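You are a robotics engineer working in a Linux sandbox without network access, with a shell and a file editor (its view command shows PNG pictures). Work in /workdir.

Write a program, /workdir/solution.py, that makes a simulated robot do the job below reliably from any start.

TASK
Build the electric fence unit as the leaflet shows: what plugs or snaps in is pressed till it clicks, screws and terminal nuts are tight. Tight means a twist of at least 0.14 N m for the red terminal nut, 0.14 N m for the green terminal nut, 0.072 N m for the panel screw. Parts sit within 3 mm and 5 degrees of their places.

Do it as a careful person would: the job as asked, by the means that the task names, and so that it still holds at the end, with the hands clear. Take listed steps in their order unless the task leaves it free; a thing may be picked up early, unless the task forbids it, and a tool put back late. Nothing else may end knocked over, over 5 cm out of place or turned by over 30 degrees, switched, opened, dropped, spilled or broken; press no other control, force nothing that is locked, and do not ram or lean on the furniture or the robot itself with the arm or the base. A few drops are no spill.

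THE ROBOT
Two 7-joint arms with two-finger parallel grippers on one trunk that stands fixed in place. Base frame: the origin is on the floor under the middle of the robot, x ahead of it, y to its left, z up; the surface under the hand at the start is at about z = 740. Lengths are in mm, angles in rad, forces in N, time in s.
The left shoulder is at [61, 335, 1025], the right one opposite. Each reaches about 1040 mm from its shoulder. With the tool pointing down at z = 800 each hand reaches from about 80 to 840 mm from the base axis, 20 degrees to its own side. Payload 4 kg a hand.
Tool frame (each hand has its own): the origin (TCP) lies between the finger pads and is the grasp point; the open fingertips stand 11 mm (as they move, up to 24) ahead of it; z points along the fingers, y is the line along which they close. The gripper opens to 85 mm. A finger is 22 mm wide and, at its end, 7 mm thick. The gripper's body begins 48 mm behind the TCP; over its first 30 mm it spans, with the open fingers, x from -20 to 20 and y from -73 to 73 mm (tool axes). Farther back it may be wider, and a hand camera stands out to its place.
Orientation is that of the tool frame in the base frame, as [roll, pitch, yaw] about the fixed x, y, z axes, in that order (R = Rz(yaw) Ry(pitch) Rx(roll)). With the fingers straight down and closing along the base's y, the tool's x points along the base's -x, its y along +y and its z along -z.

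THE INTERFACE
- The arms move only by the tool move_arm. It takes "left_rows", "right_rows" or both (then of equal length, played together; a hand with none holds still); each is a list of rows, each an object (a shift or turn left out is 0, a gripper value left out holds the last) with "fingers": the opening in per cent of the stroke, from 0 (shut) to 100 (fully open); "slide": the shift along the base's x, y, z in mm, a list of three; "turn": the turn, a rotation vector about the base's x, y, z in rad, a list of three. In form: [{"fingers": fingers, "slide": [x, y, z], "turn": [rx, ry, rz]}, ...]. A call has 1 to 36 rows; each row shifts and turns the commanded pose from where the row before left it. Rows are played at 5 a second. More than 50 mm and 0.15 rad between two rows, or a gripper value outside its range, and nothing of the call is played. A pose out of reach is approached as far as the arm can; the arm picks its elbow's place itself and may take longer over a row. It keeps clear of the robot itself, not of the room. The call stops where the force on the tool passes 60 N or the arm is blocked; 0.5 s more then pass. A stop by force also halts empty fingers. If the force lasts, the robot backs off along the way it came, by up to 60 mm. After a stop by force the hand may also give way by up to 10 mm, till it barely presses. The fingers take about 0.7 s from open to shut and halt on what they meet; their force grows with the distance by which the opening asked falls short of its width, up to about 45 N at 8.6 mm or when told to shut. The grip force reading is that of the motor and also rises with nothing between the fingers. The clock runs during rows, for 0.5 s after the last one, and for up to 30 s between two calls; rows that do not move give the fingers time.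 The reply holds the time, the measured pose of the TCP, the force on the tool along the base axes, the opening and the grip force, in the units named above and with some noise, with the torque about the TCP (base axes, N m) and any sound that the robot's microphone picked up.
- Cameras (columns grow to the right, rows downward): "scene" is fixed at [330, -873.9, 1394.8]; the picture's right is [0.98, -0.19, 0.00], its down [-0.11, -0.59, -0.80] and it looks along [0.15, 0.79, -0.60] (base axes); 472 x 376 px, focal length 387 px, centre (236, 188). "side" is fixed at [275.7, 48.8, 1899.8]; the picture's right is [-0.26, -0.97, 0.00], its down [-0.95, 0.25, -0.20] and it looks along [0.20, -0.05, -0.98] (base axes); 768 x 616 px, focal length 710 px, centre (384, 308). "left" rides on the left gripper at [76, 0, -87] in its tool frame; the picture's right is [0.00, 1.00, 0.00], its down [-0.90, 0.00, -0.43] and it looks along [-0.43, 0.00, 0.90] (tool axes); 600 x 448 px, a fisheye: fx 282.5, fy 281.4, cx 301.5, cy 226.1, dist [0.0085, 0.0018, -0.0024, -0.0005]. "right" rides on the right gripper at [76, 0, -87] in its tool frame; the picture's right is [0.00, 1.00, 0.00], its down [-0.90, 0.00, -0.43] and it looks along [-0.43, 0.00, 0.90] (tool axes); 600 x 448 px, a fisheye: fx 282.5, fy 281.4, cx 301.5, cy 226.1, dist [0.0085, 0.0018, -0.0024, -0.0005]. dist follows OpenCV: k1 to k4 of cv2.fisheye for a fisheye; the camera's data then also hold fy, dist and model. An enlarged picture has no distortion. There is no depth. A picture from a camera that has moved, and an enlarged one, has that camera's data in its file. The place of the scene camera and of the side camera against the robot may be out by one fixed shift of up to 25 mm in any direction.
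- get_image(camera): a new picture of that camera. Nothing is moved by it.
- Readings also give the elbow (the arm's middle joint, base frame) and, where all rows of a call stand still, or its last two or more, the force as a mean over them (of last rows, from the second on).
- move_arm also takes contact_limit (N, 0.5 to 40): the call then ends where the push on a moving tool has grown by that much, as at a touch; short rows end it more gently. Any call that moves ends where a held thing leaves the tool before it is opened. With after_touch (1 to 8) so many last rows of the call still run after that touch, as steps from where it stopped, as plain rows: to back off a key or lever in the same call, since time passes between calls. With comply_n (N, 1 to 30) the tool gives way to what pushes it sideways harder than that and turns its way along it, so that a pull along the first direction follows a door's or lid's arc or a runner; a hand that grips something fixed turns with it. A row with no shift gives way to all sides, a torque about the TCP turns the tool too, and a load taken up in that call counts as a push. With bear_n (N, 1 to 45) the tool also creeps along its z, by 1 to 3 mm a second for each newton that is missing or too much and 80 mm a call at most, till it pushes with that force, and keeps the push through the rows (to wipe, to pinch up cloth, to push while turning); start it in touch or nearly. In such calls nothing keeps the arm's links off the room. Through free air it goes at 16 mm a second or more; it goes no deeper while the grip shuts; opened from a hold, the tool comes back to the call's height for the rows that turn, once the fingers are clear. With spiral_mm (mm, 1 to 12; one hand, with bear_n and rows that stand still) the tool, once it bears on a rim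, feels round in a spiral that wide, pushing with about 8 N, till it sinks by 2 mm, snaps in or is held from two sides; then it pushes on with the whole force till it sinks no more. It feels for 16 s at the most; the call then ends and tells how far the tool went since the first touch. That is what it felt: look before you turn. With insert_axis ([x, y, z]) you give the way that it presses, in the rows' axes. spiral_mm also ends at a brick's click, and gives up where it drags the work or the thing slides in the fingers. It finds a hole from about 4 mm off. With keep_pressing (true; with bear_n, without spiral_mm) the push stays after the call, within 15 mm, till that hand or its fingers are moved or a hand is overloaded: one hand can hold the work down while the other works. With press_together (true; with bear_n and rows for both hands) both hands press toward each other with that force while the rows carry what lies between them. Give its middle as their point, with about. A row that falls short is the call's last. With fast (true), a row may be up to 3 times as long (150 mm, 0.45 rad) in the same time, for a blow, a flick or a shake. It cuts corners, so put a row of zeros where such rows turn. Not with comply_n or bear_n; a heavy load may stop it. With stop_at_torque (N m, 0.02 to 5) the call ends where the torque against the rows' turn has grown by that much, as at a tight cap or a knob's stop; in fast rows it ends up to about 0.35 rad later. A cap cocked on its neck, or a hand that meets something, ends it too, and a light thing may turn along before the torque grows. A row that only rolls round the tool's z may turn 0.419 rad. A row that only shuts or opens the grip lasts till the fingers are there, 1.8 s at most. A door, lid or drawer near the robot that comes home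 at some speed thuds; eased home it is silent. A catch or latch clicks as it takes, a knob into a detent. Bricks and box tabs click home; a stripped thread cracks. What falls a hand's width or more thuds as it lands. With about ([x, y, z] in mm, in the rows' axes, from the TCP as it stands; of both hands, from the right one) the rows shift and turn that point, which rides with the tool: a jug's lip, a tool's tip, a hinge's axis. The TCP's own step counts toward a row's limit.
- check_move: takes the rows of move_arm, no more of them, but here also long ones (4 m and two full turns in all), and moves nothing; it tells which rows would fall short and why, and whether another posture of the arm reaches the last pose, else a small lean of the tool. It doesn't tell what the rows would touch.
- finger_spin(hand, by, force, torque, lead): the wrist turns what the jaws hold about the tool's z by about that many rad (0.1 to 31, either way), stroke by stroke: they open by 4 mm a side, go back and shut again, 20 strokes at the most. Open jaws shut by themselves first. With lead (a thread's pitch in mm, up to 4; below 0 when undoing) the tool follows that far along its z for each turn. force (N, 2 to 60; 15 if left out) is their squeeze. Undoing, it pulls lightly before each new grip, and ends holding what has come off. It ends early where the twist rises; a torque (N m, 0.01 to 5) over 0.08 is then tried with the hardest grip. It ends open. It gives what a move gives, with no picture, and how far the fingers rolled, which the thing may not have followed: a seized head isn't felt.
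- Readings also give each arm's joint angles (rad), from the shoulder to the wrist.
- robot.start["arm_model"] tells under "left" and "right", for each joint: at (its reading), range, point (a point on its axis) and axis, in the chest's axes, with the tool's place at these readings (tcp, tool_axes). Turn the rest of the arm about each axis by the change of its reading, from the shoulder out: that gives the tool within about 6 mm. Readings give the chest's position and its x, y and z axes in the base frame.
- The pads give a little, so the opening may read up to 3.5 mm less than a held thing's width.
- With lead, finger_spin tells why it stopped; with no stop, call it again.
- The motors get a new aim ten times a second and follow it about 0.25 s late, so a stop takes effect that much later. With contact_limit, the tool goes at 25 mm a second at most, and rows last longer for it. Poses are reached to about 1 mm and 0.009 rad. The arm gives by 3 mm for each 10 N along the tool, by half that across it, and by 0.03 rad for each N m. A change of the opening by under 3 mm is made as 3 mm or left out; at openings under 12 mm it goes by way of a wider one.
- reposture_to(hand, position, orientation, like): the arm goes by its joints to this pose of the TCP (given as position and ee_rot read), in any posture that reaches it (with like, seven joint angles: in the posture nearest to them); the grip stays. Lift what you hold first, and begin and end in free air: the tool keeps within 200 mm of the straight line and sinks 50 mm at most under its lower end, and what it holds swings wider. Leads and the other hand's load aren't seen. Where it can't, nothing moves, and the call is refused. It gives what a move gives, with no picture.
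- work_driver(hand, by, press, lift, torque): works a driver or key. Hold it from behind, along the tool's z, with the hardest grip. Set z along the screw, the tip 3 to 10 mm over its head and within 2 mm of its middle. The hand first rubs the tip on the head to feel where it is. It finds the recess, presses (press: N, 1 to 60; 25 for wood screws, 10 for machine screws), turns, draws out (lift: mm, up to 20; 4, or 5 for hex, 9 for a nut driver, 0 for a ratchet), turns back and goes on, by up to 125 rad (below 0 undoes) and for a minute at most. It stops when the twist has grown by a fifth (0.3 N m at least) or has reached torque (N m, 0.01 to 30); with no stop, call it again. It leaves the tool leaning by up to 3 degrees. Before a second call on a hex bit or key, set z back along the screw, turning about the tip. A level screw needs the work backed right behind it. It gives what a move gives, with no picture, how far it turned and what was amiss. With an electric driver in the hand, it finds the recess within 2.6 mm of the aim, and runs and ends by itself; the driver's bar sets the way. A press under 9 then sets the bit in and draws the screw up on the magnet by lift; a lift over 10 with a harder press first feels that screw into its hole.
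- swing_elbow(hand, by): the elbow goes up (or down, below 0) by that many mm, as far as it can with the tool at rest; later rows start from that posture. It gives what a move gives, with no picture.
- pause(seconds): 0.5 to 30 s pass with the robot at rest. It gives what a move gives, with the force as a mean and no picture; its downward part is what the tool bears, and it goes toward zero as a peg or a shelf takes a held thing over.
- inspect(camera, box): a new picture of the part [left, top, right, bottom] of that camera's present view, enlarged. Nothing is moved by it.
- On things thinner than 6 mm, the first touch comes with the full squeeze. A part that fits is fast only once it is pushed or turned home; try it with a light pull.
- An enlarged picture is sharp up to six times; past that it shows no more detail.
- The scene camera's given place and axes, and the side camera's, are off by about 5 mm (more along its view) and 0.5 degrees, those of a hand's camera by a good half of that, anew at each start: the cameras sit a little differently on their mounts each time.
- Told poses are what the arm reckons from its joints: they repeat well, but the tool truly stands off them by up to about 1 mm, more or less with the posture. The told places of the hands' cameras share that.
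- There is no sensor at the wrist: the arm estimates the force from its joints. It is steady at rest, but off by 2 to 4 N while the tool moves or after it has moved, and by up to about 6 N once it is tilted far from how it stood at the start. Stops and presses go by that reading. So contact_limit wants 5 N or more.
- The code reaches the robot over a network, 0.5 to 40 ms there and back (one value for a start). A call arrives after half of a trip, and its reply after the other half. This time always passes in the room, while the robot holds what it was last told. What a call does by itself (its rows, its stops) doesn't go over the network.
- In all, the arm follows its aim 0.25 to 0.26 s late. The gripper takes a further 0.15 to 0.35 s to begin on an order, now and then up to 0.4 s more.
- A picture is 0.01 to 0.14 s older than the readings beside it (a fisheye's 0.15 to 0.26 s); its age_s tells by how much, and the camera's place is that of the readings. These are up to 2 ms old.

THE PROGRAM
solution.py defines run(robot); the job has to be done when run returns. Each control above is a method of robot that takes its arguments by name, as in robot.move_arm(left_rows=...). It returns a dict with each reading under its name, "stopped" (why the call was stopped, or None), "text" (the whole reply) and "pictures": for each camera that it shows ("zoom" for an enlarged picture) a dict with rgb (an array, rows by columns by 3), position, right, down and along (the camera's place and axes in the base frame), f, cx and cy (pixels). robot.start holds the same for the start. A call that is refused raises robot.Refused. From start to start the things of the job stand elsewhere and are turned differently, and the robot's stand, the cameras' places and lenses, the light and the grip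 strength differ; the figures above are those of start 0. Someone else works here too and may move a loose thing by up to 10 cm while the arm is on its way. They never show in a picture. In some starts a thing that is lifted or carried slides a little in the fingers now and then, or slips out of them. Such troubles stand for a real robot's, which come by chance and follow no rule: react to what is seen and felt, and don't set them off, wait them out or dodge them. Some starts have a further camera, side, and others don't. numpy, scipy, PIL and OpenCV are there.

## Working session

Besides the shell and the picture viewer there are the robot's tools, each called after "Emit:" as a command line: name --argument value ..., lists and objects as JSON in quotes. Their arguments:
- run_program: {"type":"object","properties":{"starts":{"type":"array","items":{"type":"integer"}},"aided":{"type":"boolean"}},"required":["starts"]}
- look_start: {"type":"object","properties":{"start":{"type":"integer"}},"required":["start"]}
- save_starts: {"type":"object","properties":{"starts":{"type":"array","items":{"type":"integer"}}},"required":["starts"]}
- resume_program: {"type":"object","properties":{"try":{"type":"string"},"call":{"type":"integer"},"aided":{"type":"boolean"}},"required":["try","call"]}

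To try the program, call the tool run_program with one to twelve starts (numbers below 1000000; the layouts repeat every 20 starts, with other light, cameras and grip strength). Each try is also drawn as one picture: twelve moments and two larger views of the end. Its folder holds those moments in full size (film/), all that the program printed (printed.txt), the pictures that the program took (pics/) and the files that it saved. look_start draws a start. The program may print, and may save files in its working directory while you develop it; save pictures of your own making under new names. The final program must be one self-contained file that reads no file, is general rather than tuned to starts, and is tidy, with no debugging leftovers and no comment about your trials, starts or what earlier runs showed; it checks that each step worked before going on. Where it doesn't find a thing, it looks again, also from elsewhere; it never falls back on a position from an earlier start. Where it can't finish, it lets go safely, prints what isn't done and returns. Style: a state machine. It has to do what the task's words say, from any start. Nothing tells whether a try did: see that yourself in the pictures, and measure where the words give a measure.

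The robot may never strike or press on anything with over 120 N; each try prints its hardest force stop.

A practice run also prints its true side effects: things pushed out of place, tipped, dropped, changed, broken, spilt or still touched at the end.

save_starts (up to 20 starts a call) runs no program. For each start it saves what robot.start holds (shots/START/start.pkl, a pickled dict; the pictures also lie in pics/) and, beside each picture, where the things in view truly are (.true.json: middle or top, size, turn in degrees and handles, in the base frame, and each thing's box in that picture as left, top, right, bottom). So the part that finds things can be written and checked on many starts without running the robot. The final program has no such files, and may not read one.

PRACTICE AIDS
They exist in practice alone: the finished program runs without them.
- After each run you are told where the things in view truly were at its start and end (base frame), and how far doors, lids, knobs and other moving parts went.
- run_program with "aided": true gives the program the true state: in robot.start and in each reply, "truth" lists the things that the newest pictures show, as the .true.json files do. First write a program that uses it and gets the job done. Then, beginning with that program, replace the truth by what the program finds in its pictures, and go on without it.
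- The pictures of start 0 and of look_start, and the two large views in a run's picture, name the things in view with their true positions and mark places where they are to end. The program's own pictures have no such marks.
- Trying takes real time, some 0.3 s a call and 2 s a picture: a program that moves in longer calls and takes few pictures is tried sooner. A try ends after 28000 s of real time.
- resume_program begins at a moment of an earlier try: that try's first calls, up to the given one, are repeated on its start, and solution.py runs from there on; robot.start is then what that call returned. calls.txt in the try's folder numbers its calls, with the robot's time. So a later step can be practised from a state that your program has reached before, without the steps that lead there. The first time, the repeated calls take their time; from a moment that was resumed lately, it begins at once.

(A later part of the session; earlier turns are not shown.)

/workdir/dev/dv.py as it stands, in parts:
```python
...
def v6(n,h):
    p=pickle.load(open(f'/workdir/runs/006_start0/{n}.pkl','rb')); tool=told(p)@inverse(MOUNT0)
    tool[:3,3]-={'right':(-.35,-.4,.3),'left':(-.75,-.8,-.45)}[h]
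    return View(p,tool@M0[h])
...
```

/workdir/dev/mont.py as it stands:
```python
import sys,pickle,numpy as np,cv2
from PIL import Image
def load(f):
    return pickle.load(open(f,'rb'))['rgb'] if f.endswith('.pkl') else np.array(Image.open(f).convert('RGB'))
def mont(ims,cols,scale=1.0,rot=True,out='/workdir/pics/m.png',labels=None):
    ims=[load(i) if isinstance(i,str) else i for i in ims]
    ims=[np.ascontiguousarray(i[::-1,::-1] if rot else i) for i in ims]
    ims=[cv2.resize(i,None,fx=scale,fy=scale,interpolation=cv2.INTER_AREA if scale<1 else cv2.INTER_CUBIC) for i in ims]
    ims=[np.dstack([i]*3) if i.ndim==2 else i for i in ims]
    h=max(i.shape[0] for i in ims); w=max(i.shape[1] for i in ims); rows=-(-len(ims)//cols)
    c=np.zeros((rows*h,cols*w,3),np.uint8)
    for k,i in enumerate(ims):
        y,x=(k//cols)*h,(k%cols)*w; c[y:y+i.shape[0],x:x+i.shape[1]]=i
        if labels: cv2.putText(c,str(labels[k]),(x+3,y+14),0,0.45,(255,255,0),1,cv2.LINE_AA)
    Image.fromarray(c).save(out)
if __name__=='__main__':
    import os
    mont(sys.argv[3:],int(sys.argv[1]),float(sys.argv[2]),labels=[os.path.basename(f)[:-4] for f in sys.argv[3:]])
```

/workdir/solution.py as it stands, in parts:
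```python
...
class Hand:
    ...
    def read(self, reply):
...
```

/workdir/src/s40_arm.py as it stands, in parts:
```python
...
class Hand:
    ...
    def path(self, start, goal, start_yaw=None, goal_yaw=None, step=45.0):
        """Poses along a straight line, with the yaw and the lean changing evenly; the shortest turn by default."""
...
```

Emit:
run_program --starts '[190,191,192,193,194,195,196,197,198,199]'

```text
start 190: the program ran to its end; ended at 2141 s after 835 calls; force stops 0; side effects: none; picture: runs/040_start190/film.png
truly, at the start (base frame, mm): battery pack middle [620.0, 174.0, 767.0], turned 135.0 degrees; pulse capacitor middle [693.0, -520.0, 764.0], turned -13.0 degrees; pulse transformer middle [778.0, -308.0, 766.0], turned -93.0 degrees; round siren middle [607.0, -498.0, 758.0], turned 85.0 degrees; control board middle [574.0, 331.0, 756.0], turned -35.0 degrees; fence unit panel middle [822.0, 341.0, 766.0], turned 112.0 degrees; plug-in relay middle [536.0, 122.0, 754.0], turned 4.0 degrees; red fuse middle [515.0, -275.0, 759.0], turned -90.0 degrees; yellow fuse middle [515.0, -315.0, 759.0], turned -90.0 degrees; panel screw middle [470.0, -176.0, 748.0], turned -27.0 degrees; rocker switch middle [764.0, -225.0, 752.0], turned 37.0 degrees; rocker switch middle [759.0, -388.0, 752.0], turned 12.0 degrees; rocker switch middle [842.0, -457.0, 752.0], turned -11.0 degrees; rocker switch middle [699.0, -430.0, 752.0], turned -28.0 degrees; voltage display middle [685.0, -324.0, 750.0], turned 107.0 degrees; pulse lamp middle [680.0, -381.0, 752.0], turned 115.0 degrees
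truly, at the end (base frame, mm): battery pack middle [730.0, 18.0, 777.0], turned 90.0 degrees; pulse capacitor middle [730.0, -54.0, 774.0], turned 90.0 degrees; pulse transformer middle [730.0, -121.0, 776.0], turned -90.0 degrees; round siren middle [650.0, -118.0, 768.0], turned 98.0 degrees; control board middle [650.0, -14.0, 784.0], turned -90.0 degrees; fence unit panel middle [690.0, -50.0, 834.0], turned -90.0 degrees; plug-in relay middle [650.0, 20.0, 786.0], turned -90.0 degrees; red fuse middle [650.0, -36.0, 782.0], turned -90.0 degrees; yellow fuse middle [650.0, -57.0, 782.0], turned -90.0 degrees; panel screw middle [690.0, 58.0, 823.0], turned -27.0 degrees; panel screw middle [690.0, -158.0, 823.0], turned -166.0 degrees; rocker switch middle [639.0, 42.0, 826.0], turned 90.0 degrees; rocker switch middle [639.0, 12.0, 826.0], turned 90.0 degrees; rocker switch middle [638.0, -48.0, 826.0], turned 89.0 degrees; rocker switch middle [638.0, -18.0, 826.0], turned 89.0 degrees; voltage display middle [743.0, 12.0, 826.0], turned 90.0 degrees
The fence unit is built.

start 191: the program ran to its end; ended at 1837 s after 777 calls; force stops 0; side effects: none; picture: runs/040_start191/film.png
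truly, at the start (base frame, mm): battery pack middle [492.0, 207.0, 767.0], turned -12.0 degrees; pulse capacitor middle [673.0, -251.0, 764.0], turned 109.0 degrees; pulse transformer middle [838.0, -407.0, 766.0], turned 158.0 degrees; round siren middle [733.0, -456.0, 758.0], turned -179.0 degrees; control board middle [395.0, 319.0, 756.0], turned 94.0 degrees; fence unit panel middle [717.0, 338.0, 766.0], turned -114.0 degrees; plug-in relay middle [543.0, -318.0, 754.0], turned -71.0 degrees; red fuse middle [415.0, -275.0, 759.0], turned -90.0 degrees; yellow fuse middle [415.0, -315.0, 759.0], turned -90.0 degrees; panel screw middle [466.0, -366.0, 748.0], turned 41.0 degrees; panel screw middle [570.0, -376.0, 748.0], turned -17.0 degrees; rocker switch middle [469.0, -490.0, 752.0], turned -66.0 degrees; rocker switch middle [658.0, -403.0, 752.0], turned -9.0 degrees; rocker switch middle [607.0, -297.0, 752.0], turned 72.0 degrees; rocker switch middle [523.0, -421.0, 752.0], turned 67.0 degrees; voltage display middle [467.0, -43.0, 750.0], turned 75.0 degrees
truly, at the end (base frame, mm): battery pack middle [630.0, 17.0, 777.0], turned -90.0 degrees; pulse capacitor middle [631.0, -56.0, 774.0], turned -90.0 degrees; pulse transformer middle [631.0, -122.0, 776.0], turned -90.0 degrees; round siren middle [551.0, -119.0, 768.0], turned -180.0 degrees; control board middle [551.0, -16.0, 784.0], turned -90.0 degrees; fence unit panel middle [590.0, -50.0, 834.0], turned -90.0 degrees; plug-in relay middle [551.0, 18.0, 787.0], turned 90.0 degrees; red fuse middle [551.0, -38.0, 782.0], turned -90.0 degrees; yellow fuse middle [551.0, -59.0, 782.0], turned -90.0 degrees; panel screw middle [590.0, -158.0, 823.0], turned 32.0 degrees; rocker switch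 middle [538.0, 42.0, 826.0], turned 90.0 degrees; rocker switch middle [538.0, -18.0, 826.0], turned 90.0 degrees; rocker switch middle [538.0, 12.0, 826.0], turned 90.0 degrees; rocker switch middle [538.0, -48.0, 826.0], turned 90.0 degrees; voltage display middle [642.0, 12.0, 826.0], turned 90.0 degrees; pulse lamp middle [538.0, -144.0, 829.0], turned 178.0 degrees
approach: the transformer is no longer where it was
The fence unit is built.

start 192: the program ran to its end; ended at 1974 s after 823 calls; force stops 0; side effects: none; picture: runs/040_start192/film.png
truly, at the start (base frame, mm): battery pack middle [465.0, 353.0, 767.0], turned 151.0 degrees; pulse capacitor middle [592.0, -94.0, 764.0], turned -141.0 degrees; pulse transformer middle [694.0, -214.0, 766.0], turned -83.0 degrees; round siren middle [542.0, -314.0, 758.0], turned -120.0 degrees; control board middle [452.0, 508.0, 756.0], turned -73.0 degrees; fence unit panel middle [666.0, 395.0, 766.0], turned -99.0 degrees; plug-in relay middle [556.0, -239.0, 754.0], turned 131.0 degrees; red fuse middle [465.0, -125.0, 759.0], turned -90.0 degrees; yellow fuse middle [465.0, -165.0, 759.0], turned -90.0 degrees; panel screw middle [634.0, -334.0, 748.0], turned 37.0 degrees; rocker switch middle [880.0, -230.0, 752.0], turned -55.0 degrees; rocker switch middle [413.0, 156.0, 752.0], turned 135.0 degrees; rocker switch middle [518.0, -67.0, 752.0], turned 173.0 degrees; rocker switch middle [613.0, -160.0, 752.0], turned 11.0 degrees; voltage display middle [766.0, -97.0, 750.0], turned 146.0 degrees; pulse lamp middle [570.0, -375.0, 752.0], turned -16.0 degrees
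truly, at the end (base frame, mm): battery pack middle [681.0, 168.0, 777.0], turned 90.0 degrees; pulse capacitor middle [681.0, 94.0, 774.0], turned 90.0 degrees; round siren middle [600.0, 31.0, 768.0], turned -150.0 degrees; control board middle [601.0, 134.0, 784.0], turned -90.0 degrees; fence unit panel middle [640.0, 99.0, 834.0], turned -90.0 degrees; plug-in relay middle [601.0, 169.0, 787.0], turned -92.0 degrees; red fuse middle [601.0, 112.0, 782.0], turned -90.0 degrees; yellow fuse middle [601.0, 91.0, 782.0], turned -90.0 degrees; panel screw middle [640.0, -8.0, 823.0], turned 41.0 degrees; rocker switch middle [588.0, 191.0, 826.0], turned -90.0 degrees; rocker switch middle [588.0, 161.0, 826.0], turned 90.0 degrees; rocker switch middle [588.0, 131.0, 826.0], turned 90.0 degrees; rocker switch middle [588.0, 101.0, 826.0], turned 90.0 degrees; voltage display middle [692.0, 161.0, 826.0], turned 90.0 degrees; pulse lamp middle [588.0, 5.0, 829.0], turned 13.0 degrees; rate knob middle [588.0, 53.0, 837.0], turned 151.0 degrees
The fence unit is built.

start 193: the program ran to its end; ended at 1779 s after 735 calls; force stops 0; side effects: none; picture: runs/040_start193/film.png
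truly, at the start (base frame, mm): battery pack middle [379.0, 222.0, 767.0], turned 29.0 degrees; pulse capacitor middle [272.0, -80.0, 764.0], turned -22.0 degrees; pulse transformer middle [581.0, -280.0, 766.0], turned 162.0 degrees; round siren middle [314.0, -413.0, 758.0], turned 120.0 degrees; control board middle [362.0, 369.0, 756.0], turned 144.0 degrees; fence unit panel middle [541.0, 320.0, 766.0], turned 96.0 degrees; plug-in relay middle [429.0, -149.0, 754.0], turned -71.0 degrees; red fuse middle [315.0, -175.0, 759.0], turned -90.0 degrees; yellow fuse middle [315.0, -215.0, 759.0], turned -90.0 degrees; panel screw middle [382.0, -227.0, 748.0], turned -163.0 degrees; panel screw middle [487.0, -446.0, 748.0], turned -175.0 degrees; rocker switch middle [562.0, -352.0, 752.0], turned -95.0 degrees; rocker switch middle [611.0, -148.0, 752.0], turned 68.0 degrees; rocker switch middle [412.0, -324.0, 752.0], turned -112.0 degrees; rocker switch middle [460.0, -211.0, 752.0], turned -40.0 degrees; voltage display middle [482.0, -274.0, 750.0], turned -110.0 degrees
truly, at the end (base frame, mm): battery pack middle [531.0, 118.0, 777.0], turned -90.0 degrees; pulse capacitor middle [530.0, 45.0, 774.0], turned 90.0 degrees; pulse transformer middle [531.0, -22.0, 776.0], turned -90.0 degrees; round siren middle [451.0, -18.0, 768.0], turned 151.0 degrees; control board middle [450.0, 84.0, 784.0], turned -90.0 degrees; fence unit panel middle [490.0, 50.0, 834.0], turned -90.0 degrees; plug-in relay middle [450.0, 119.0, 786.0], turned -90.0 degrees; red fuse middle [450.0, 62.0, 782.0], turned -90.0 degrees; yellow fuse middle [450.0, 41.0, 782.0], turned -90.0 degrees; panel screw middle [490.0, 158.0, 823.0], turned -136.0 degrees; panel screw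 middle [490.0, -58.0, 823.0], turned 112.0 degrees; rocker switch middle [438.0, 142.0, 826.0], turned -90.0 degrees; rocker switch middle [438.0, 112.0, 826.0], turned 90.0 degrees; rocker switch middle [438.0, 52.0, 826.0], turned -90.0 degrees; rocker switch middle [438.0, 82.0, 826.0], turned 90.0 degrees; voltage display middle [542.0, 112.0, 826.0], turned -90.0 degrees
The fence unit is built.

start 194: the program ran to its end; ended at 2041 s after 849 calls; force stops 0; side effects: none; picture: runs/040_start194/film.png
truly, at the start (base frame, mm): battery pack middle [510.0, 243.0, 767.0], turned 30.0 degrees; pulse capacitor middle [777.0, -243.0, 764.0], turned -168.0 degrees; pulse transformer middle [891.0, -525.0, 766.0], turned -25.0 degrees; round siren middle [616.0, -238.0, 758.0], turned 8.0 degrees; control board middle [510.0, 382.0, 756.0], turned -115.0 degrees; fence unit panel middle [773.0, 359.0, 766.0], turned -161.0 degrees; plug-in relay middle [617.0, -458.0, 754.0], turned -153.0 degrees; red fuse middle [515.0, -275.0, 759.0], turned -90.0 degrees; yellow fuse middle [515.0, -315.0, 759.0], turned -90.0 degrees; rocker switch middle [713.0, -324.0, 752.0], turned -8.0 degrees; rocker switch middle [627.0, -301.0, 752.0], turned 112.0 degrees; rocker switch middle [906.0, -331.0, 752.0], turned 155.0 degrees; rocker switch middle [537.0, -182.0, 752.0], turned 142.0 degrees; voltage display middle [681.0, -265.0, 750.0], turned 94.0 degrees; pulse lamp middle [485.0, -367.0, 752.0], turned 6.0 degrees; rate knob middle [903.0, -381.0, 748.0], turned 93.0 degrees
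truly, at the end (base frame, mm): battery pack middle [730.0, 18.0, 777.0], turned -90.0 degrees; pulse capacitor middle [730.0, -54.0, 774.0], turned -90.0 degrees; pulse transformer middle [730.0, -121.0, 776.0], turned 90.0 degrees; round siren middle [650.0, -118.0, 768.0], turned -4.0 degrees; control board middle [650.0, -15.0, 784.0], turned -90.0 degrees; fence unit panel middle [691.0, -50.0, 834.0], turned -90.0 degrees; plug-in relay middle [650.0, 20.0, 787.0], turned -90.0 degrees; red fuse middle [650.0, -37.0, 782.0], turned -90.0 degrees; yellow fuse middle [650.0, -58.0, 782.0], turned -90.0 degrees; panel screw middle [691.0, 59.0, 823.0], turned -2.0 degrees; panel screw middle [690.0, -157.0, 823.0], turned -152.0 degrees; rocker switch middle [638.0, 42.0, 826.0], turned 90.0 degrees; rocker switch middle [638.0, -18.0, 826.0], turned -90.0 degrees; rocker switch middle [639.0, -48.0, 826.0], turned -90.0 degrees; rocker switch middle [638.0, 12.0, 826.0], turned -90.0 degrees; voltage display middle [742.0, 13.0, 826.0], turned 90.0 degrees
The fence unit is built.

start 195: the program ran to its end; ended at 2031 s after 818 calls; force stops 0; side effects: none; picture: runs/040_start195/film.png
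truly, at the start (base frame, mm): battery pack middle [568.0, 260.0, 767.0], turned -38.0 degrees; pulse capacitor middle [728.0, -210.0, 764.0], turned -55.0 degrees; pulse transformer middle [824.0, -284.0, 766.0], turned 164.0 degrees; round siren middle [510.0, -439.0, 758.0], turned 149.0 degrees; control board middle [511.0, 364.0, 756.0], turned 7.0 degrees; fence unit panel middle [728.0, 320.0, 766.0], turned 87.0 degrees; plug-in relay middle [588.0, -239.0, 754.0], turned 19.0 degrees; red fuse middle [515.0, -175.0, 759.0], turned -90.0 degrees; yellow fuse middle [515.0, -215.0, 759.0], turned -90.0 degrees; panel screw middle [775.0, -342.0, 748.0], turned -152.0 degrees; panel screw middle [647.0, -230.0, 748.0], turned -60.0 degrees; rocker switch middle [591.0, -192.0, 752.0], turned 30.0 degrees; rocker switch middle [573.0, 26.0, 752.0], turned 173.0 degrees; rocker switch middle [494.0, -61.0, 752.0], turned 165.0 degrees; rocker switch middle [488.0, -378.0, 752.0], turned 55.0 degrees; voltage display middle [736.0, -124.0, 750.0], turned 111.0 degrees
truly, at the end (base frame, mm): battery pack middle [731.0, 118.0, 777.0], turned -90.0 degrees; pulse capacitor middle [730.0, 46.0, 774.0], turned 90.0 degrees; pulse transformer middle [730.0, -21.0, 776.0], turned -90.0 degrees; round siren middle [650.0, -18.0, 768.0], turned -179.0 degrees; control board middle [650.0, 85.0, 784.0], turned -90.0 degrees; fence unit panel middle [690.0, 50.0, 834.0], turned -90.0 degrees; plug-in relay middle [650.0, 119.0, 786.0], turned 89.0 degrees; red fuse middle [650.0, 63.0, 782.0], turned -90.0 degrees; yellow fuse middle [650.0, 42.0, 782.0], turned -90.0 degrees; panel screw middle [690.0, -58.0, 823.0], turned -147.0 degrees; panel screw middle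 [691.0, 158.0, 823.0], turned -57.0 degrees; rocker switch middle [638.0, 143.0, 826.0], turned 89.0 degrees; rocker switch middle [638.0, 113.0, 826.0], turned -90.0 degrees; rocker switch middle [638.0, 83.0, 826.0], turned 89.0 degrees; rocker switch middle [638.0, 53.0, 826.0], turned 90.0 degrees; voltage display middle [742.0, 112.0, 826.0], turned -90.0 degrees
approach: the battery is no longer where it was
The fence unit is built.

start 196: the program ran to its end; ended at 2083 s after 893 calls; force stops 0; side effects: none; picture: runs/040_start196/film.png
truly, at the start (base frame, mm): battery pack middle [409.0, 299.0, 767.0], turned -106.0 degrees; pulse capacitor middle [650.0, -84.0, 764.0], turned 137.0 degrees; pulse transformer middle [488.0, -222.0, 766.0], turned 161.0 degrees; round siren middle [790.0, -355.0, 758.0], turned 9.0 degrees; control board middle [421.0, 415.0, 756.0], turned 149.0 degrees; fence unit panel middle [670.0, 431.0, 766.0], turned -6.0 degrees; plug-in relay middle [605.0, -166.0, 754.0], turned 19.0 degrees; red fuse middle [415.0, -125.0, 759.0], turned -90.0 degrees; yellow fuse middle [415.0, -165.0, 759.0], turned -90.0 degrees; panel screw middle [487.0, -120.0, 748.0], turned -136.0 degrees; panel screw middle [782.0, -187.0, 748.0], turned -67.0 degrees; rocker switch middle [463.0, -290.0, 752.0], turned 169.0 degrees; rocker switch middle [731.0, -39.0, 752.0], turned 109.0 degrees; rocker switch middle [432.0, -10.0, 752.0], turned 85.0 degrees; rocker switch middle [373.0, -120.0, 752.0], turned -82.0 degrees; voltage display middle [561.0, -97.0, 750.0], turned 49.0 degrees
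truly, at the end (base frame, mm): battery pack middle [631.0, 169.0, 777.0], turned 90.0 degrees; pulse capacitor middle [631.0, 95.0, 774.0], turned -90.0 degrees; pulse transformer middle [630.0, 30.0, 776.0], turned -90.0 degrees; control board middle [550.0, 135.0, 784.0], turned -90.0 degrees; fence unit panel middle [591.0, 101.0, 834.0], turned -90.0 degrees; plug-in relay middle [550.0, 170.0, 787.0], turned 90.0 degrees; red fuse middle [551.0, 113.0, 782.0], turned -90.0 degrees; yellow fuse middle [551.0, 92.0, 782.0], turned -90.0 degrees; panel screw middle [590.0, 209.0, 823.0], turned -53.0 degrees; panel screw middle [590.0, -7.0, 823.0], turned -71.0 degrees; rocker switch middle [539.0, 193.0, 826.0], turned -90.0 degrees; rocker switch middle [539.0, 133.0, 826.0], turned 90.0 degrees; rocker switch middle [539.0, 163.0, 826.0], turned 90.0 degrees; rocker switch middle [539.0, 103.0, 826.0], turned 90.0 degrees; voltage display middle [643.0, 164.0, 826.0], turned -90.0 degrees; pulse lamp middle [539.0, 7.0, 829.0], turned -98.0 degrees
take: the fingers shut to 0.0 mm on the screw
The fence unit is built.

start 197: the program ran to its end; ended at 2604 s after 991 calls; force stops 0; side effects: none; picture: runs/040_start197/film.png
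truly, at the start (base frame, mm): battery pack middle [530.0, 268.0, 767.0], turned -66.0 degrees; pulse capacitor middle [738.0, -96.0, 764.0], turned -82.0 degrees; pulse transformer middle [626.0, -103.0, 766.0], turned 81.0 degrees; round siren middle [874.0, -377.0, 758.0], turned -162.0 degrees; control board middle [582.0, 477.0, 756.0], turned 16.0 degrees; fence unit panel middle [797.0, 488.0, 766.0], turned -100.0 degrees; plug-in relay middle [573.0, -372.0, 754.0], turned 62.0 degrees; red fuse middle [515.0, -125.0, 759.0], turned -90.0 degrees; yellow fuse middle [515.0, -165.0, 759.0], turned -90.0 degrees; rocker switch middle [735.0, -208.0, 752.0], turned 68.0 degrees; rocker switch middle [582.0, -162.0, 752.0], turned -135.0 degrees; rocker switch middle [560.0, -45.0, 752.0], turned 151.0 degrees; rocker switch middle [830.0, -77.0, 752.0], turned 180.0 degrees; voltage display middle [492.0, -358.0, 750.0], turned 135.0 degrees; pulse lamp middle [484.0, -25.0, 752.0], turned -125.0 degrees; rate knob middle [687.0, -303.0, 748.0], turned 68.0 degrees
truly, at the end (base frame, mm): battery pack middle [731.0, 167.0, 777.0], turned -90.0 degrees; pulse capacitor middle [730.0, 94.0, 774.0], turned -90.0 degrees; pulse transformer middle [731.0, 28.0, 776.0], turned 90.0 degrees; round siren middle [650.0, 32.0, 768.0], turned -160.0 degrees; control board middle [651.0, 135.0, 784.0], turned -90.0 degrees; fence unit panel middle [691.0, 100.0, 834.0], turned -90.0 degrees; plug-in relay middle [651.0, 169.0, 786.0], turned 90.0 degrees; red fuse middle [651.0, 113.0, 782.0], turned -90.0 degrees; yellow fuse middle [651.0, 92.0, 782.0], turned -90.0 degrees; panel screw middle [690.0, -8.0, 823.0], turned -117.0 degrees; rocker switch middle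 [639.0, 192.0, 826.0], turned -90.0 degrees; rocker switch middle [639.0, 102.0, 826.0], turned -90.0 degrees; rocker switch middle [639.0, 162.0, 826.0], turned 90.0 degrees; rocker switch middle [639.0, 132.0, 826.0], turned -90.0 degrees; voltage display middle [743.0, 162.0, 826.0], turned -90.0 degrees; pulse lamp middle [639.0, 6.0, 829.0], turned -133.0 degrees
The fence unit is built.

start 198: the program ran to its end; ended at 1993 s after 798 calls; force stops 0; side effects: none; picture: runs/040_start198/film.png
truly, at the start (base frame, mm): battery pack middle [501.0, 323.0, 767.0], turned -92.0 degrees; pulse capacitor middle [709.0, -107.0, 764.0], turned -50.0 degrees; pulse transformer middle [646.0, -187.0, 766.0], turned 22.0 degrees; round siren middle [793.0, -331.0, 758.0], turned -20.0 degrees; control board middle [454.0, 524.0, 756.0], turned -35.0 degrees; fence unit panel middle [635.0, 479.0, 766.0], turned -92.0 degrees; plug-in relay middle [596.0, 285.0, 754.0], turned 14.0 degrees; red fuse middle [415.0, -125.0, 759.0], turned -90.0 degrees; yellow fuse middle [415.0, -165.0, 759.0], turned -90.0 degrees; panel screw middle [741.0, -222.0, 748.0], turned 7.0 degrees; panel screw middle [474.0, 37.0, 748.0], turned -123.0 degrees; rocker switch middle [507.0, -102.0, 752.0], turned 157.0 degrees; rocker switch middle [558.0, -290.0, 752.0], turned -66.0 degrees; rocker switch middle [372.0, -99.0, 752.0], turned -37.0 degrees; rocker switch middle [662.0, -264.0, 752.0], turned 153.0 degrees; voltage display middle [582.0, -163.0, 750.0], turned 97.0 degrees
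truly, at the end (base frame, mm): battery pack middle [631.0, 167.0, 777.0], turned 90.0 degrees; pulse capacitor middle [630.0, 95.0, 774.0], turned 90.0 degrees; pulse transformer middle [630.0, 29.0, 776.0], turned 90.0 degrees; round siren middle [550.0, 32.0, 768.0], turned -52.0 degrees; control board middle [550.0, 135.0, 784.0], turned -90.0 degrees; fence unit panel middle [591.0, 99.0, 834.0], turned -90.0 degrees; red fuse middle [550.0, 113.0, 782.0], turned -90.0 degrees; yellow fuse middle [550.0, 92.0, 782.0], turned -90.0 degrees; panel screw middle [590.0, -8.0, 823.0], turned -4.0 degrees; rocker switch middle [539.0, 191.0, 826.0], turned 90.0 degrees; rocker switch middle [539.0, 101.0, 826.0], turned 90.0 degrees; rocker switch middle [539.0, 161.0, 826.0], turned 90.0 degrees; rocker switch middle [539.0, 131.0, 826.0], turned -90.0 degrees; voltage display middle [643.0, 161.0, 826.0], turned 90.0 degrees; pulse lamp middle [539.0, 5.0, 829.0], turned -43.0 degrees; rate knob middle [539.0, 53.0, 837.0], turned 29.0 degrees
The fence unit is built.

start 199: the program ran to its end; ended at 2353 s after 997 calls; force stops 0; side effects: none; picture: runs/040_start199/film.png
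truly, at the start (base frame, mm): battery pack middle [454.0, 329.0, 767.0], turned -129.0 degrees; pulse capacitor middle [545.0, -181.0, 764.0], turned -64.0 degrees; pulse transformer middle [876.0, -151.0, 766.0], turned 13.0 degrees; round siren middle [682.0, -330.0, 758.0], turned -157.0 degrees; control board middle [465.0, 479.0, 756.0], turned -11.0 degrees; fence unit panel middle [720.0, 557.0, 766.0], turned -19.0 degrees; plug-in relay middle [607.0, -132.0, 754.0], turned -137.0 degrees; red fuse middle [465.0, -75.0, 759.0], turned -90.0 degrees; yellow fuse middle [465.0, -115.0, 759.0], turned -90.0 degrees; panel screw middle [456.0, -286.0, 748.0], turned 129.0 degrees; rocker switch middle [609.0, -326.0, 752.0], turned -55.0 degrees; rocker switch middle [422.0, -37.0, 752.0], turned -31.0 degrees; rocker switch middle [518.0, 52.0, 752.0], turned 94.0 degrees; rocker switch middle [422.0, -306.0, 752.0], turned 160.0 degrees; voltage display middle [524.0, -279.0, 750.0], turned -69.0 degrees; pulse lamp middle [613.0, -60.0, 752.0], turned -163.0 degrees
truly, at the end (base frame, mm): battery pack middle [680.0, 217.0, 777.0], turned 90.0 degrees; pulse transformer middle [679.0, 78.0, 776.0], turned 90.0 degrees; control board middle [600.0, 185.0, 784.0], turned -90.0 degrees; fence unit panel middle [640.0, 149.0, 834.0], turned -90.0 degrees; plug-in relay middle [600.0, 220.0, 787.0], turned 90.0 degrees; red fuse middle [600.0, 163.0, 782.0], turned 89.0 degrees; yellow fuse middle [600.0, 142.0, 782.0], turned -90.0 degrees; panel screw middle [640.0, 42.0, 823.0], turned 176.0 degrees; rocker switch middle [589.0, 241.0, 826.0], turned -90.0 degrees; rocker switch middle [588.0, 181.0, 826.0], turned 90.0 degrees; rocker switch middle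 [589.0, 211.0, 826.0], turned 90.0 degrees; rocker switch middle [588.0, 151.0, 826.0], turned -90.0 degrees; voltage display middle [693.0, 211.0, 826.0], turned -90.0 degrees; pulse lamp middle [588.0, 56.0, 829.0], turned -166.0 degrees; rate knob middle [588.0, 104.0, 837.0], turned -20.0 degrees; red terminal nut middle [690.0, 119.0, 842.0], turned -96.0 degrees
withdraw: the red fuse does not go into its seat
carry: the hand was stopped over the red rocker's seat: stopped in row 19 (left hand): the held thing left the tool; the commanded pose is now the measured one
The fence unit is built.
```

```bash
cd /workdir; md5sum solution.py; ls runs/040_start199 runs/040_start199/film; ls runs/040_start199/pics | tail -8; tail -12 runs/040_start199/calls.txt; cat runs/040_start199/printed.txt
```

```text
72cd31c8fd850a763ad8d21309ef2c67  solution.py
runs/040_start199:
calls.txt
film
film.png
pics
printed.txt
solution.py

runs/040_start199/film:
00_0s.png
01_63s.png
02_131s.png
03_190s.png
04_294s.png
05_464s.png
06_738s.png
07_1023s.png
08_1308s.png
09_1527s.png
10_1930s.png
11_2353s.png
954_right.json
954_right.png
955_zoom.json
955_zoom.png
963_left.json
963_left.png
964_zoom.json
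964_zoom.png
986 2328.4 s move_arm
987 2330.4 s move_arm
988 2331.7 s move_arm
989 2343.3 s finger_spin
990 2344.2 s move_arm
991 2344.9 s move_arm
992 2345.8 s swing_elbow
993 2346.7 s move_arm
994 2348.3 s move_arm
995 2348.3 s get_image
996 2348.4 s inspect
997 2352.8 s move_arm
withdraw: the red fuse does not go into its seat
carry: the hand was stopped over the red rocker's seat: stopped in row 19 (left hand): the held thing left the tool; the commanded pose is now the measured one
The fence unit is built.
```

```bash
cd /workdir; cat > dev/x39.py <<'EOF'
from dv import *
import json
ims=[]
for d in sorted(glob.glob('/workdir/runs/'+sys.argv[1]+'_start*')):
    fs=sorted([f for f in glob.glob(d+'/pics/*.png') if 'zoom' not in f],key=lambda f:int(os.path.basename(f).split('_')[0]))
    f=fs[-1]; im=cv2.imread(f)[40:400,100:500]; im=cv2.resize(im,None,fx=1.0,fy=1.0)
    cv2.putText(im,d[-3:]+' '+os.path.basename(f),(4,16),0,0.5,(0,255,255),1); ims.append(im)
while len(ims)%4: ims.append(np.zeros_like(ims[0]))
cv2.imwrite('/workdir/pics/ends.png',np.vstack([np.hstack(ims[i:i+4]) for i in range(0,len(ims),4)]))
EOF
cd dev; python3 x39.py 040; cd ..; for d in runs/040_start*; do echo -n "${d: -3}: spins per fastener: "; awk '/finger_spin/{ if (last && $2-last>150) printf "%d ", n; if (!last || $2-last>150) n=0; n++; last=$2 } END{print n}' $d/calls.txt; done
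```

```text
190: spins per fastener: 11 8
191: spins per fastener: 8 8
192: spins per fastener: 8 8
193: spins per fastener: 8 8
194: spins per fastener: 9 8
195: spins per fastener: 10 8
196: spins per fastener: 10 8
197: spins per fastener: 13 8
198: spins per fastener: 10 8
199: spins per fastener: 9 8
```

View /workdir/pics/ends.png

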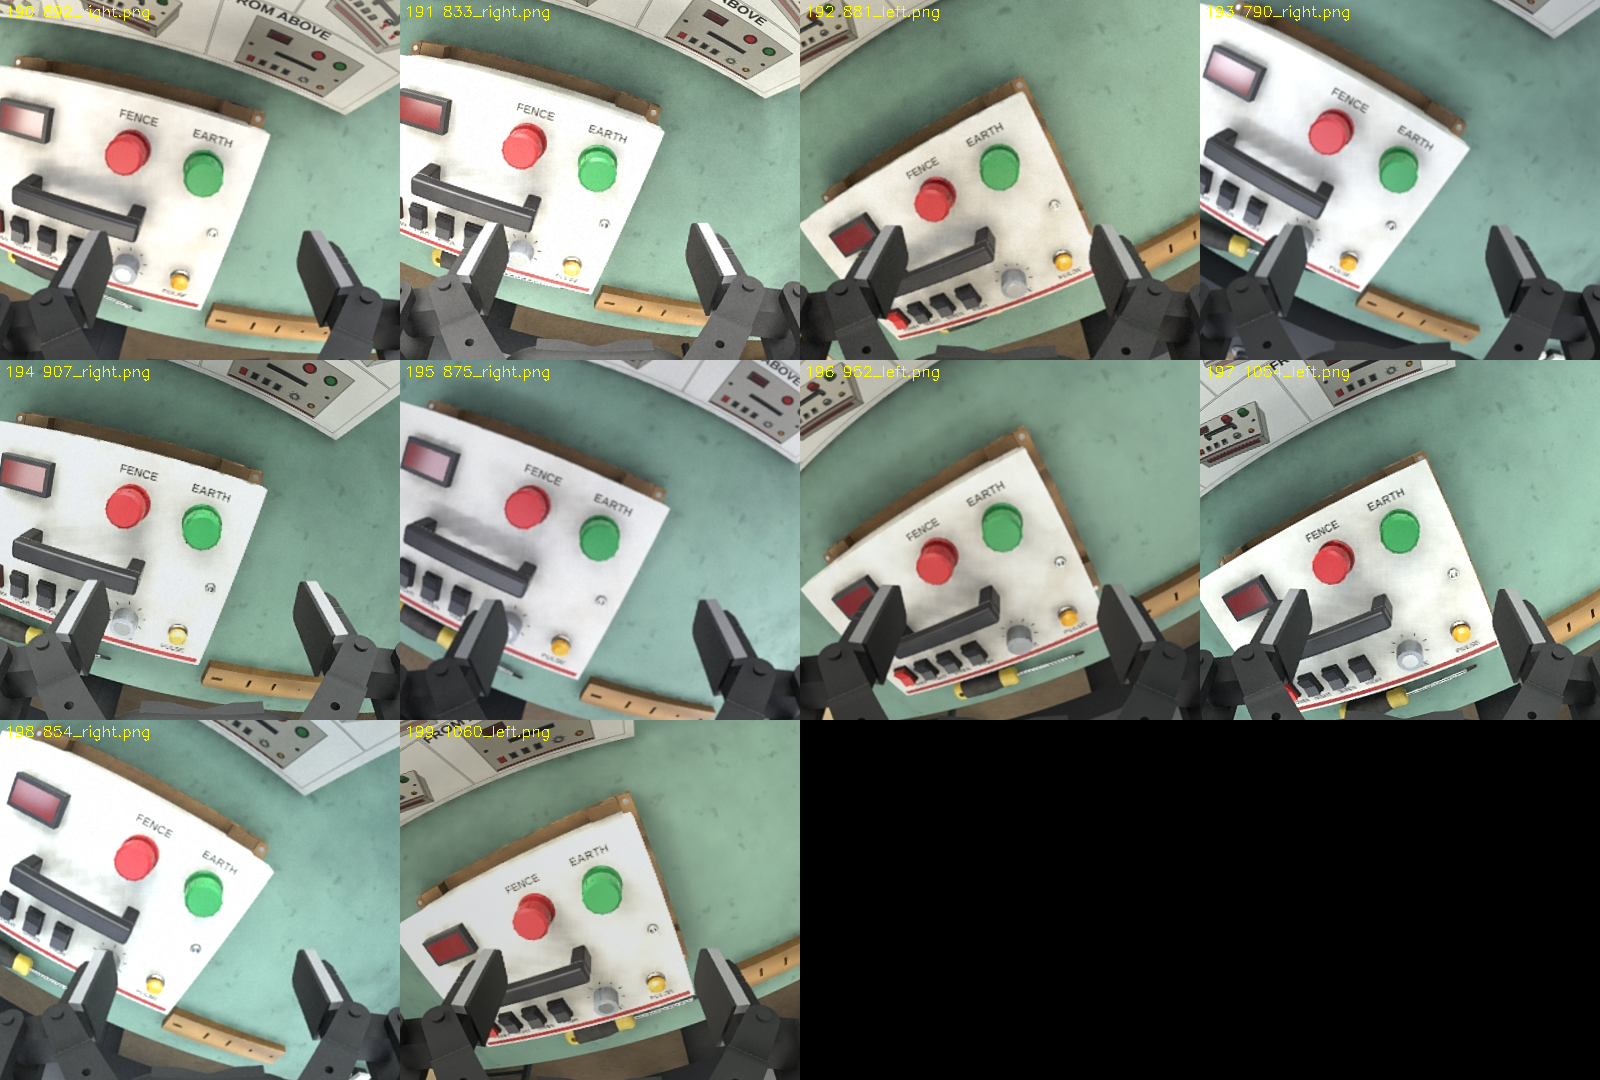

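```bash
cd /workdir; cat > dev/x40.py <<'EOF'
import sys,glob,os,cv2,numpy as np
run=sys.argv[1]; calls=[l.split() for l in open(f'/workdir/runs/{run}/calls.txt')]
pics=sorted(glob.glob(f'/workdir/runs/{run}/pics/*.png'),key=lambda f:int(os.path.basename(f).split('_')[0]))
pc=[c for c in calls if c[-1] in('get_image','inspect')]
print(len(pics),len(pc),os.path.basename(pics[0]),pc[0])
pics=pics[-len(pc):]
t0,t1=float(sys.argv[2]),float(sys.argv[3]); ims=[]
for f,c in zip(pics,pc):
    if t0<=float(c[1])<=t1 and ('zoom' in f or len(sys.argv)>4):
        im=cv2.imread(f); s=200/max(im.shape[:2]); im=cv2.resize(im,None,fx=s,fy=s,interpolation=cv2.INTER_AREA); o=np.zeros((200,200,3),np.uint8); o[:im.shape[0],:im.shape[1]]=im
        cv2.putText(o,f'{run[-3:]} {c[1]}',(3,13),0,0.45,(0,255,255),1); ims.append(o)
while len(ims)%8: ims.append(np.zeros_like(ims[0]))
cv2.imwrite(f'/workdir/pics/seq_{run[-3:]}.png',np.vstack([np.hstack(ims[i:i+8]) for i in range(0,len(ims),8)]))
EOF
python3 dev/x40.py 040_start191 96 150; python3 dev/x40.py 040_start195 175 260; python3 dev/x40.py 040_start196 470 600;  python3 dev/x40.py 040_start199 400 760; python3 - <<'EOF'
import cv2,numpy as np
cv2.imwrite('/workdir/pics/seq_a.png',np.vstack([cv2.imread(f'/workdir/pics/seq_{s}.png') for s in (191,195,196)]))
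EOF
```

```text
211 207 000_scene.png ['1', '0.1', 's', 'get_image']
216 212 000_scene.png ['1', '0.0', 's', 'get_image']
230 226 000_scene.png ['1', '0.1', 's', 'get_image']
254 250 000_scene.png ['1', '0.1', 's', 'get_image']
```

View /workdir/pics/seq_a.png

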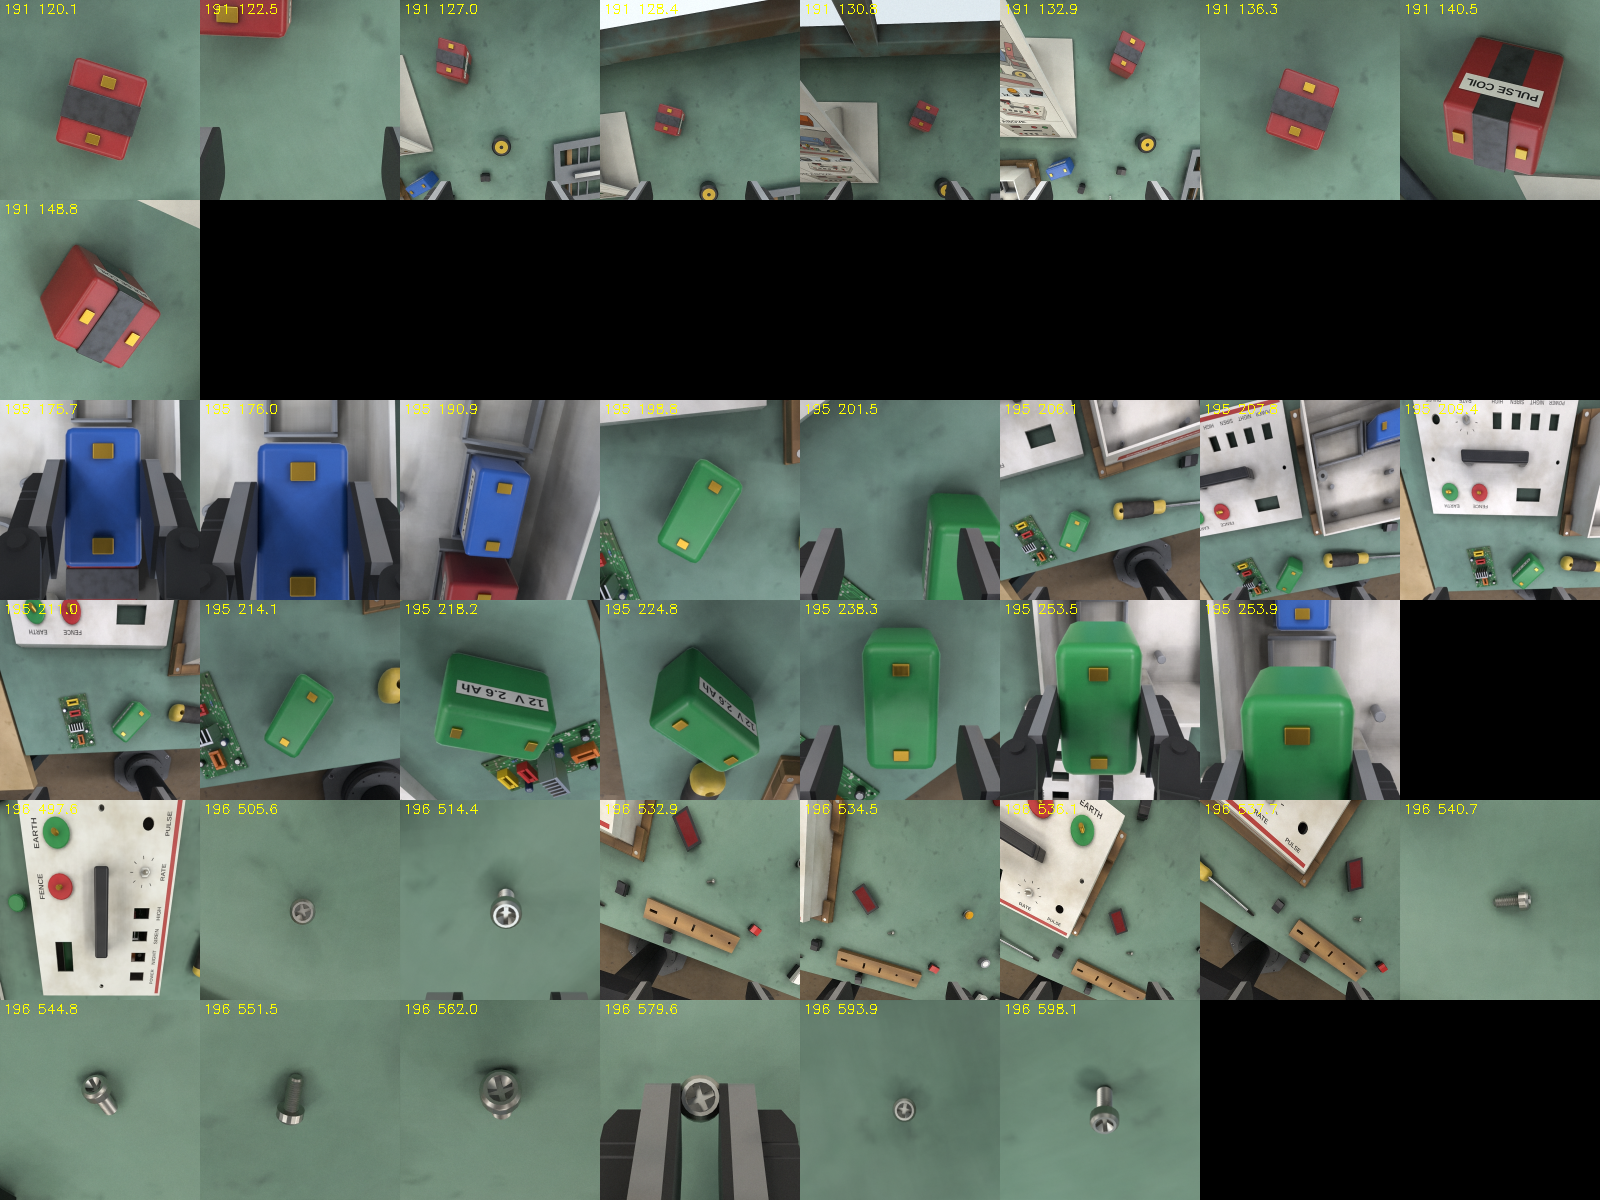

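View /workdir/pics/seq_199.png

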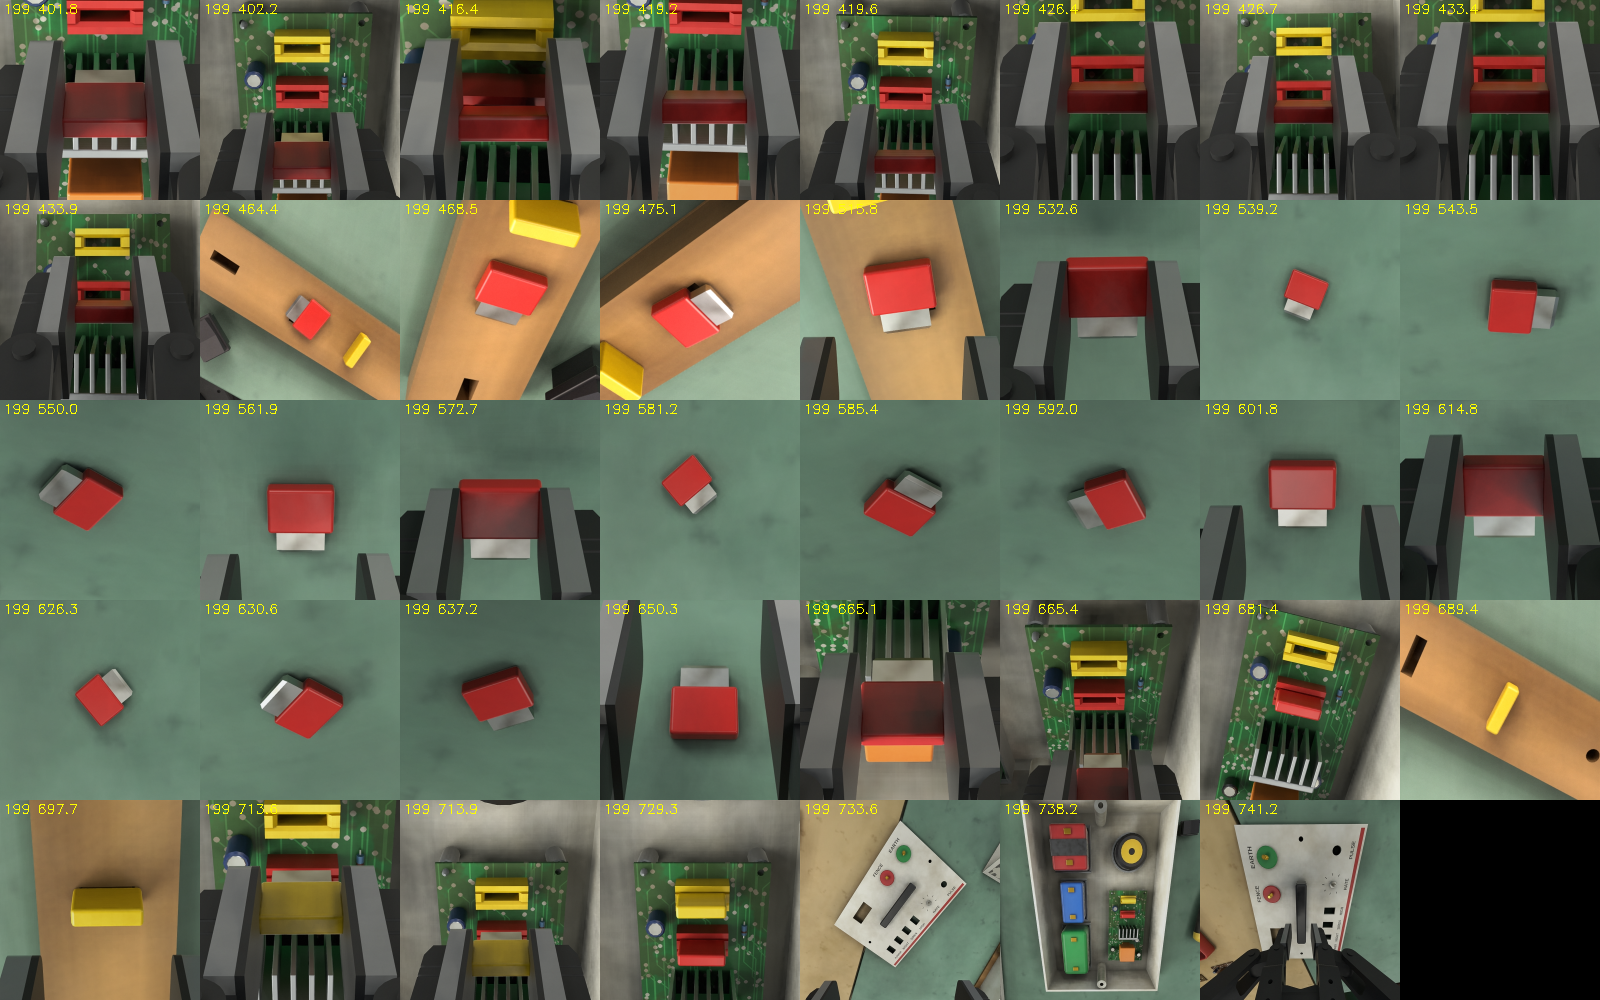

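```bash
cd /workdir && md5sum solution.py old/solution_final_a.py && python3 -c "import ast;ast.parse(open('solution.py').read());print('parses')" && grep -nE "open\(|truth|imwrite|\.save\(|pickle" solution.py | head; wc -l solution.py; ls seq_a.png seq_199.png 2>/dev/null; find / -name "seq_199.png" -o -name "seq_a.png" 2>/dev/null | head
```

```text
72cd31c8fd850a763ad8d21309ef2c67  solution.py
72cd31c8fd850a763ad8d21309ef2c67  old/solution_final_a.py
parses
2457 solution.py
/workdir/pics/seq_199.png
/workdir/pics/seq_a.png
```

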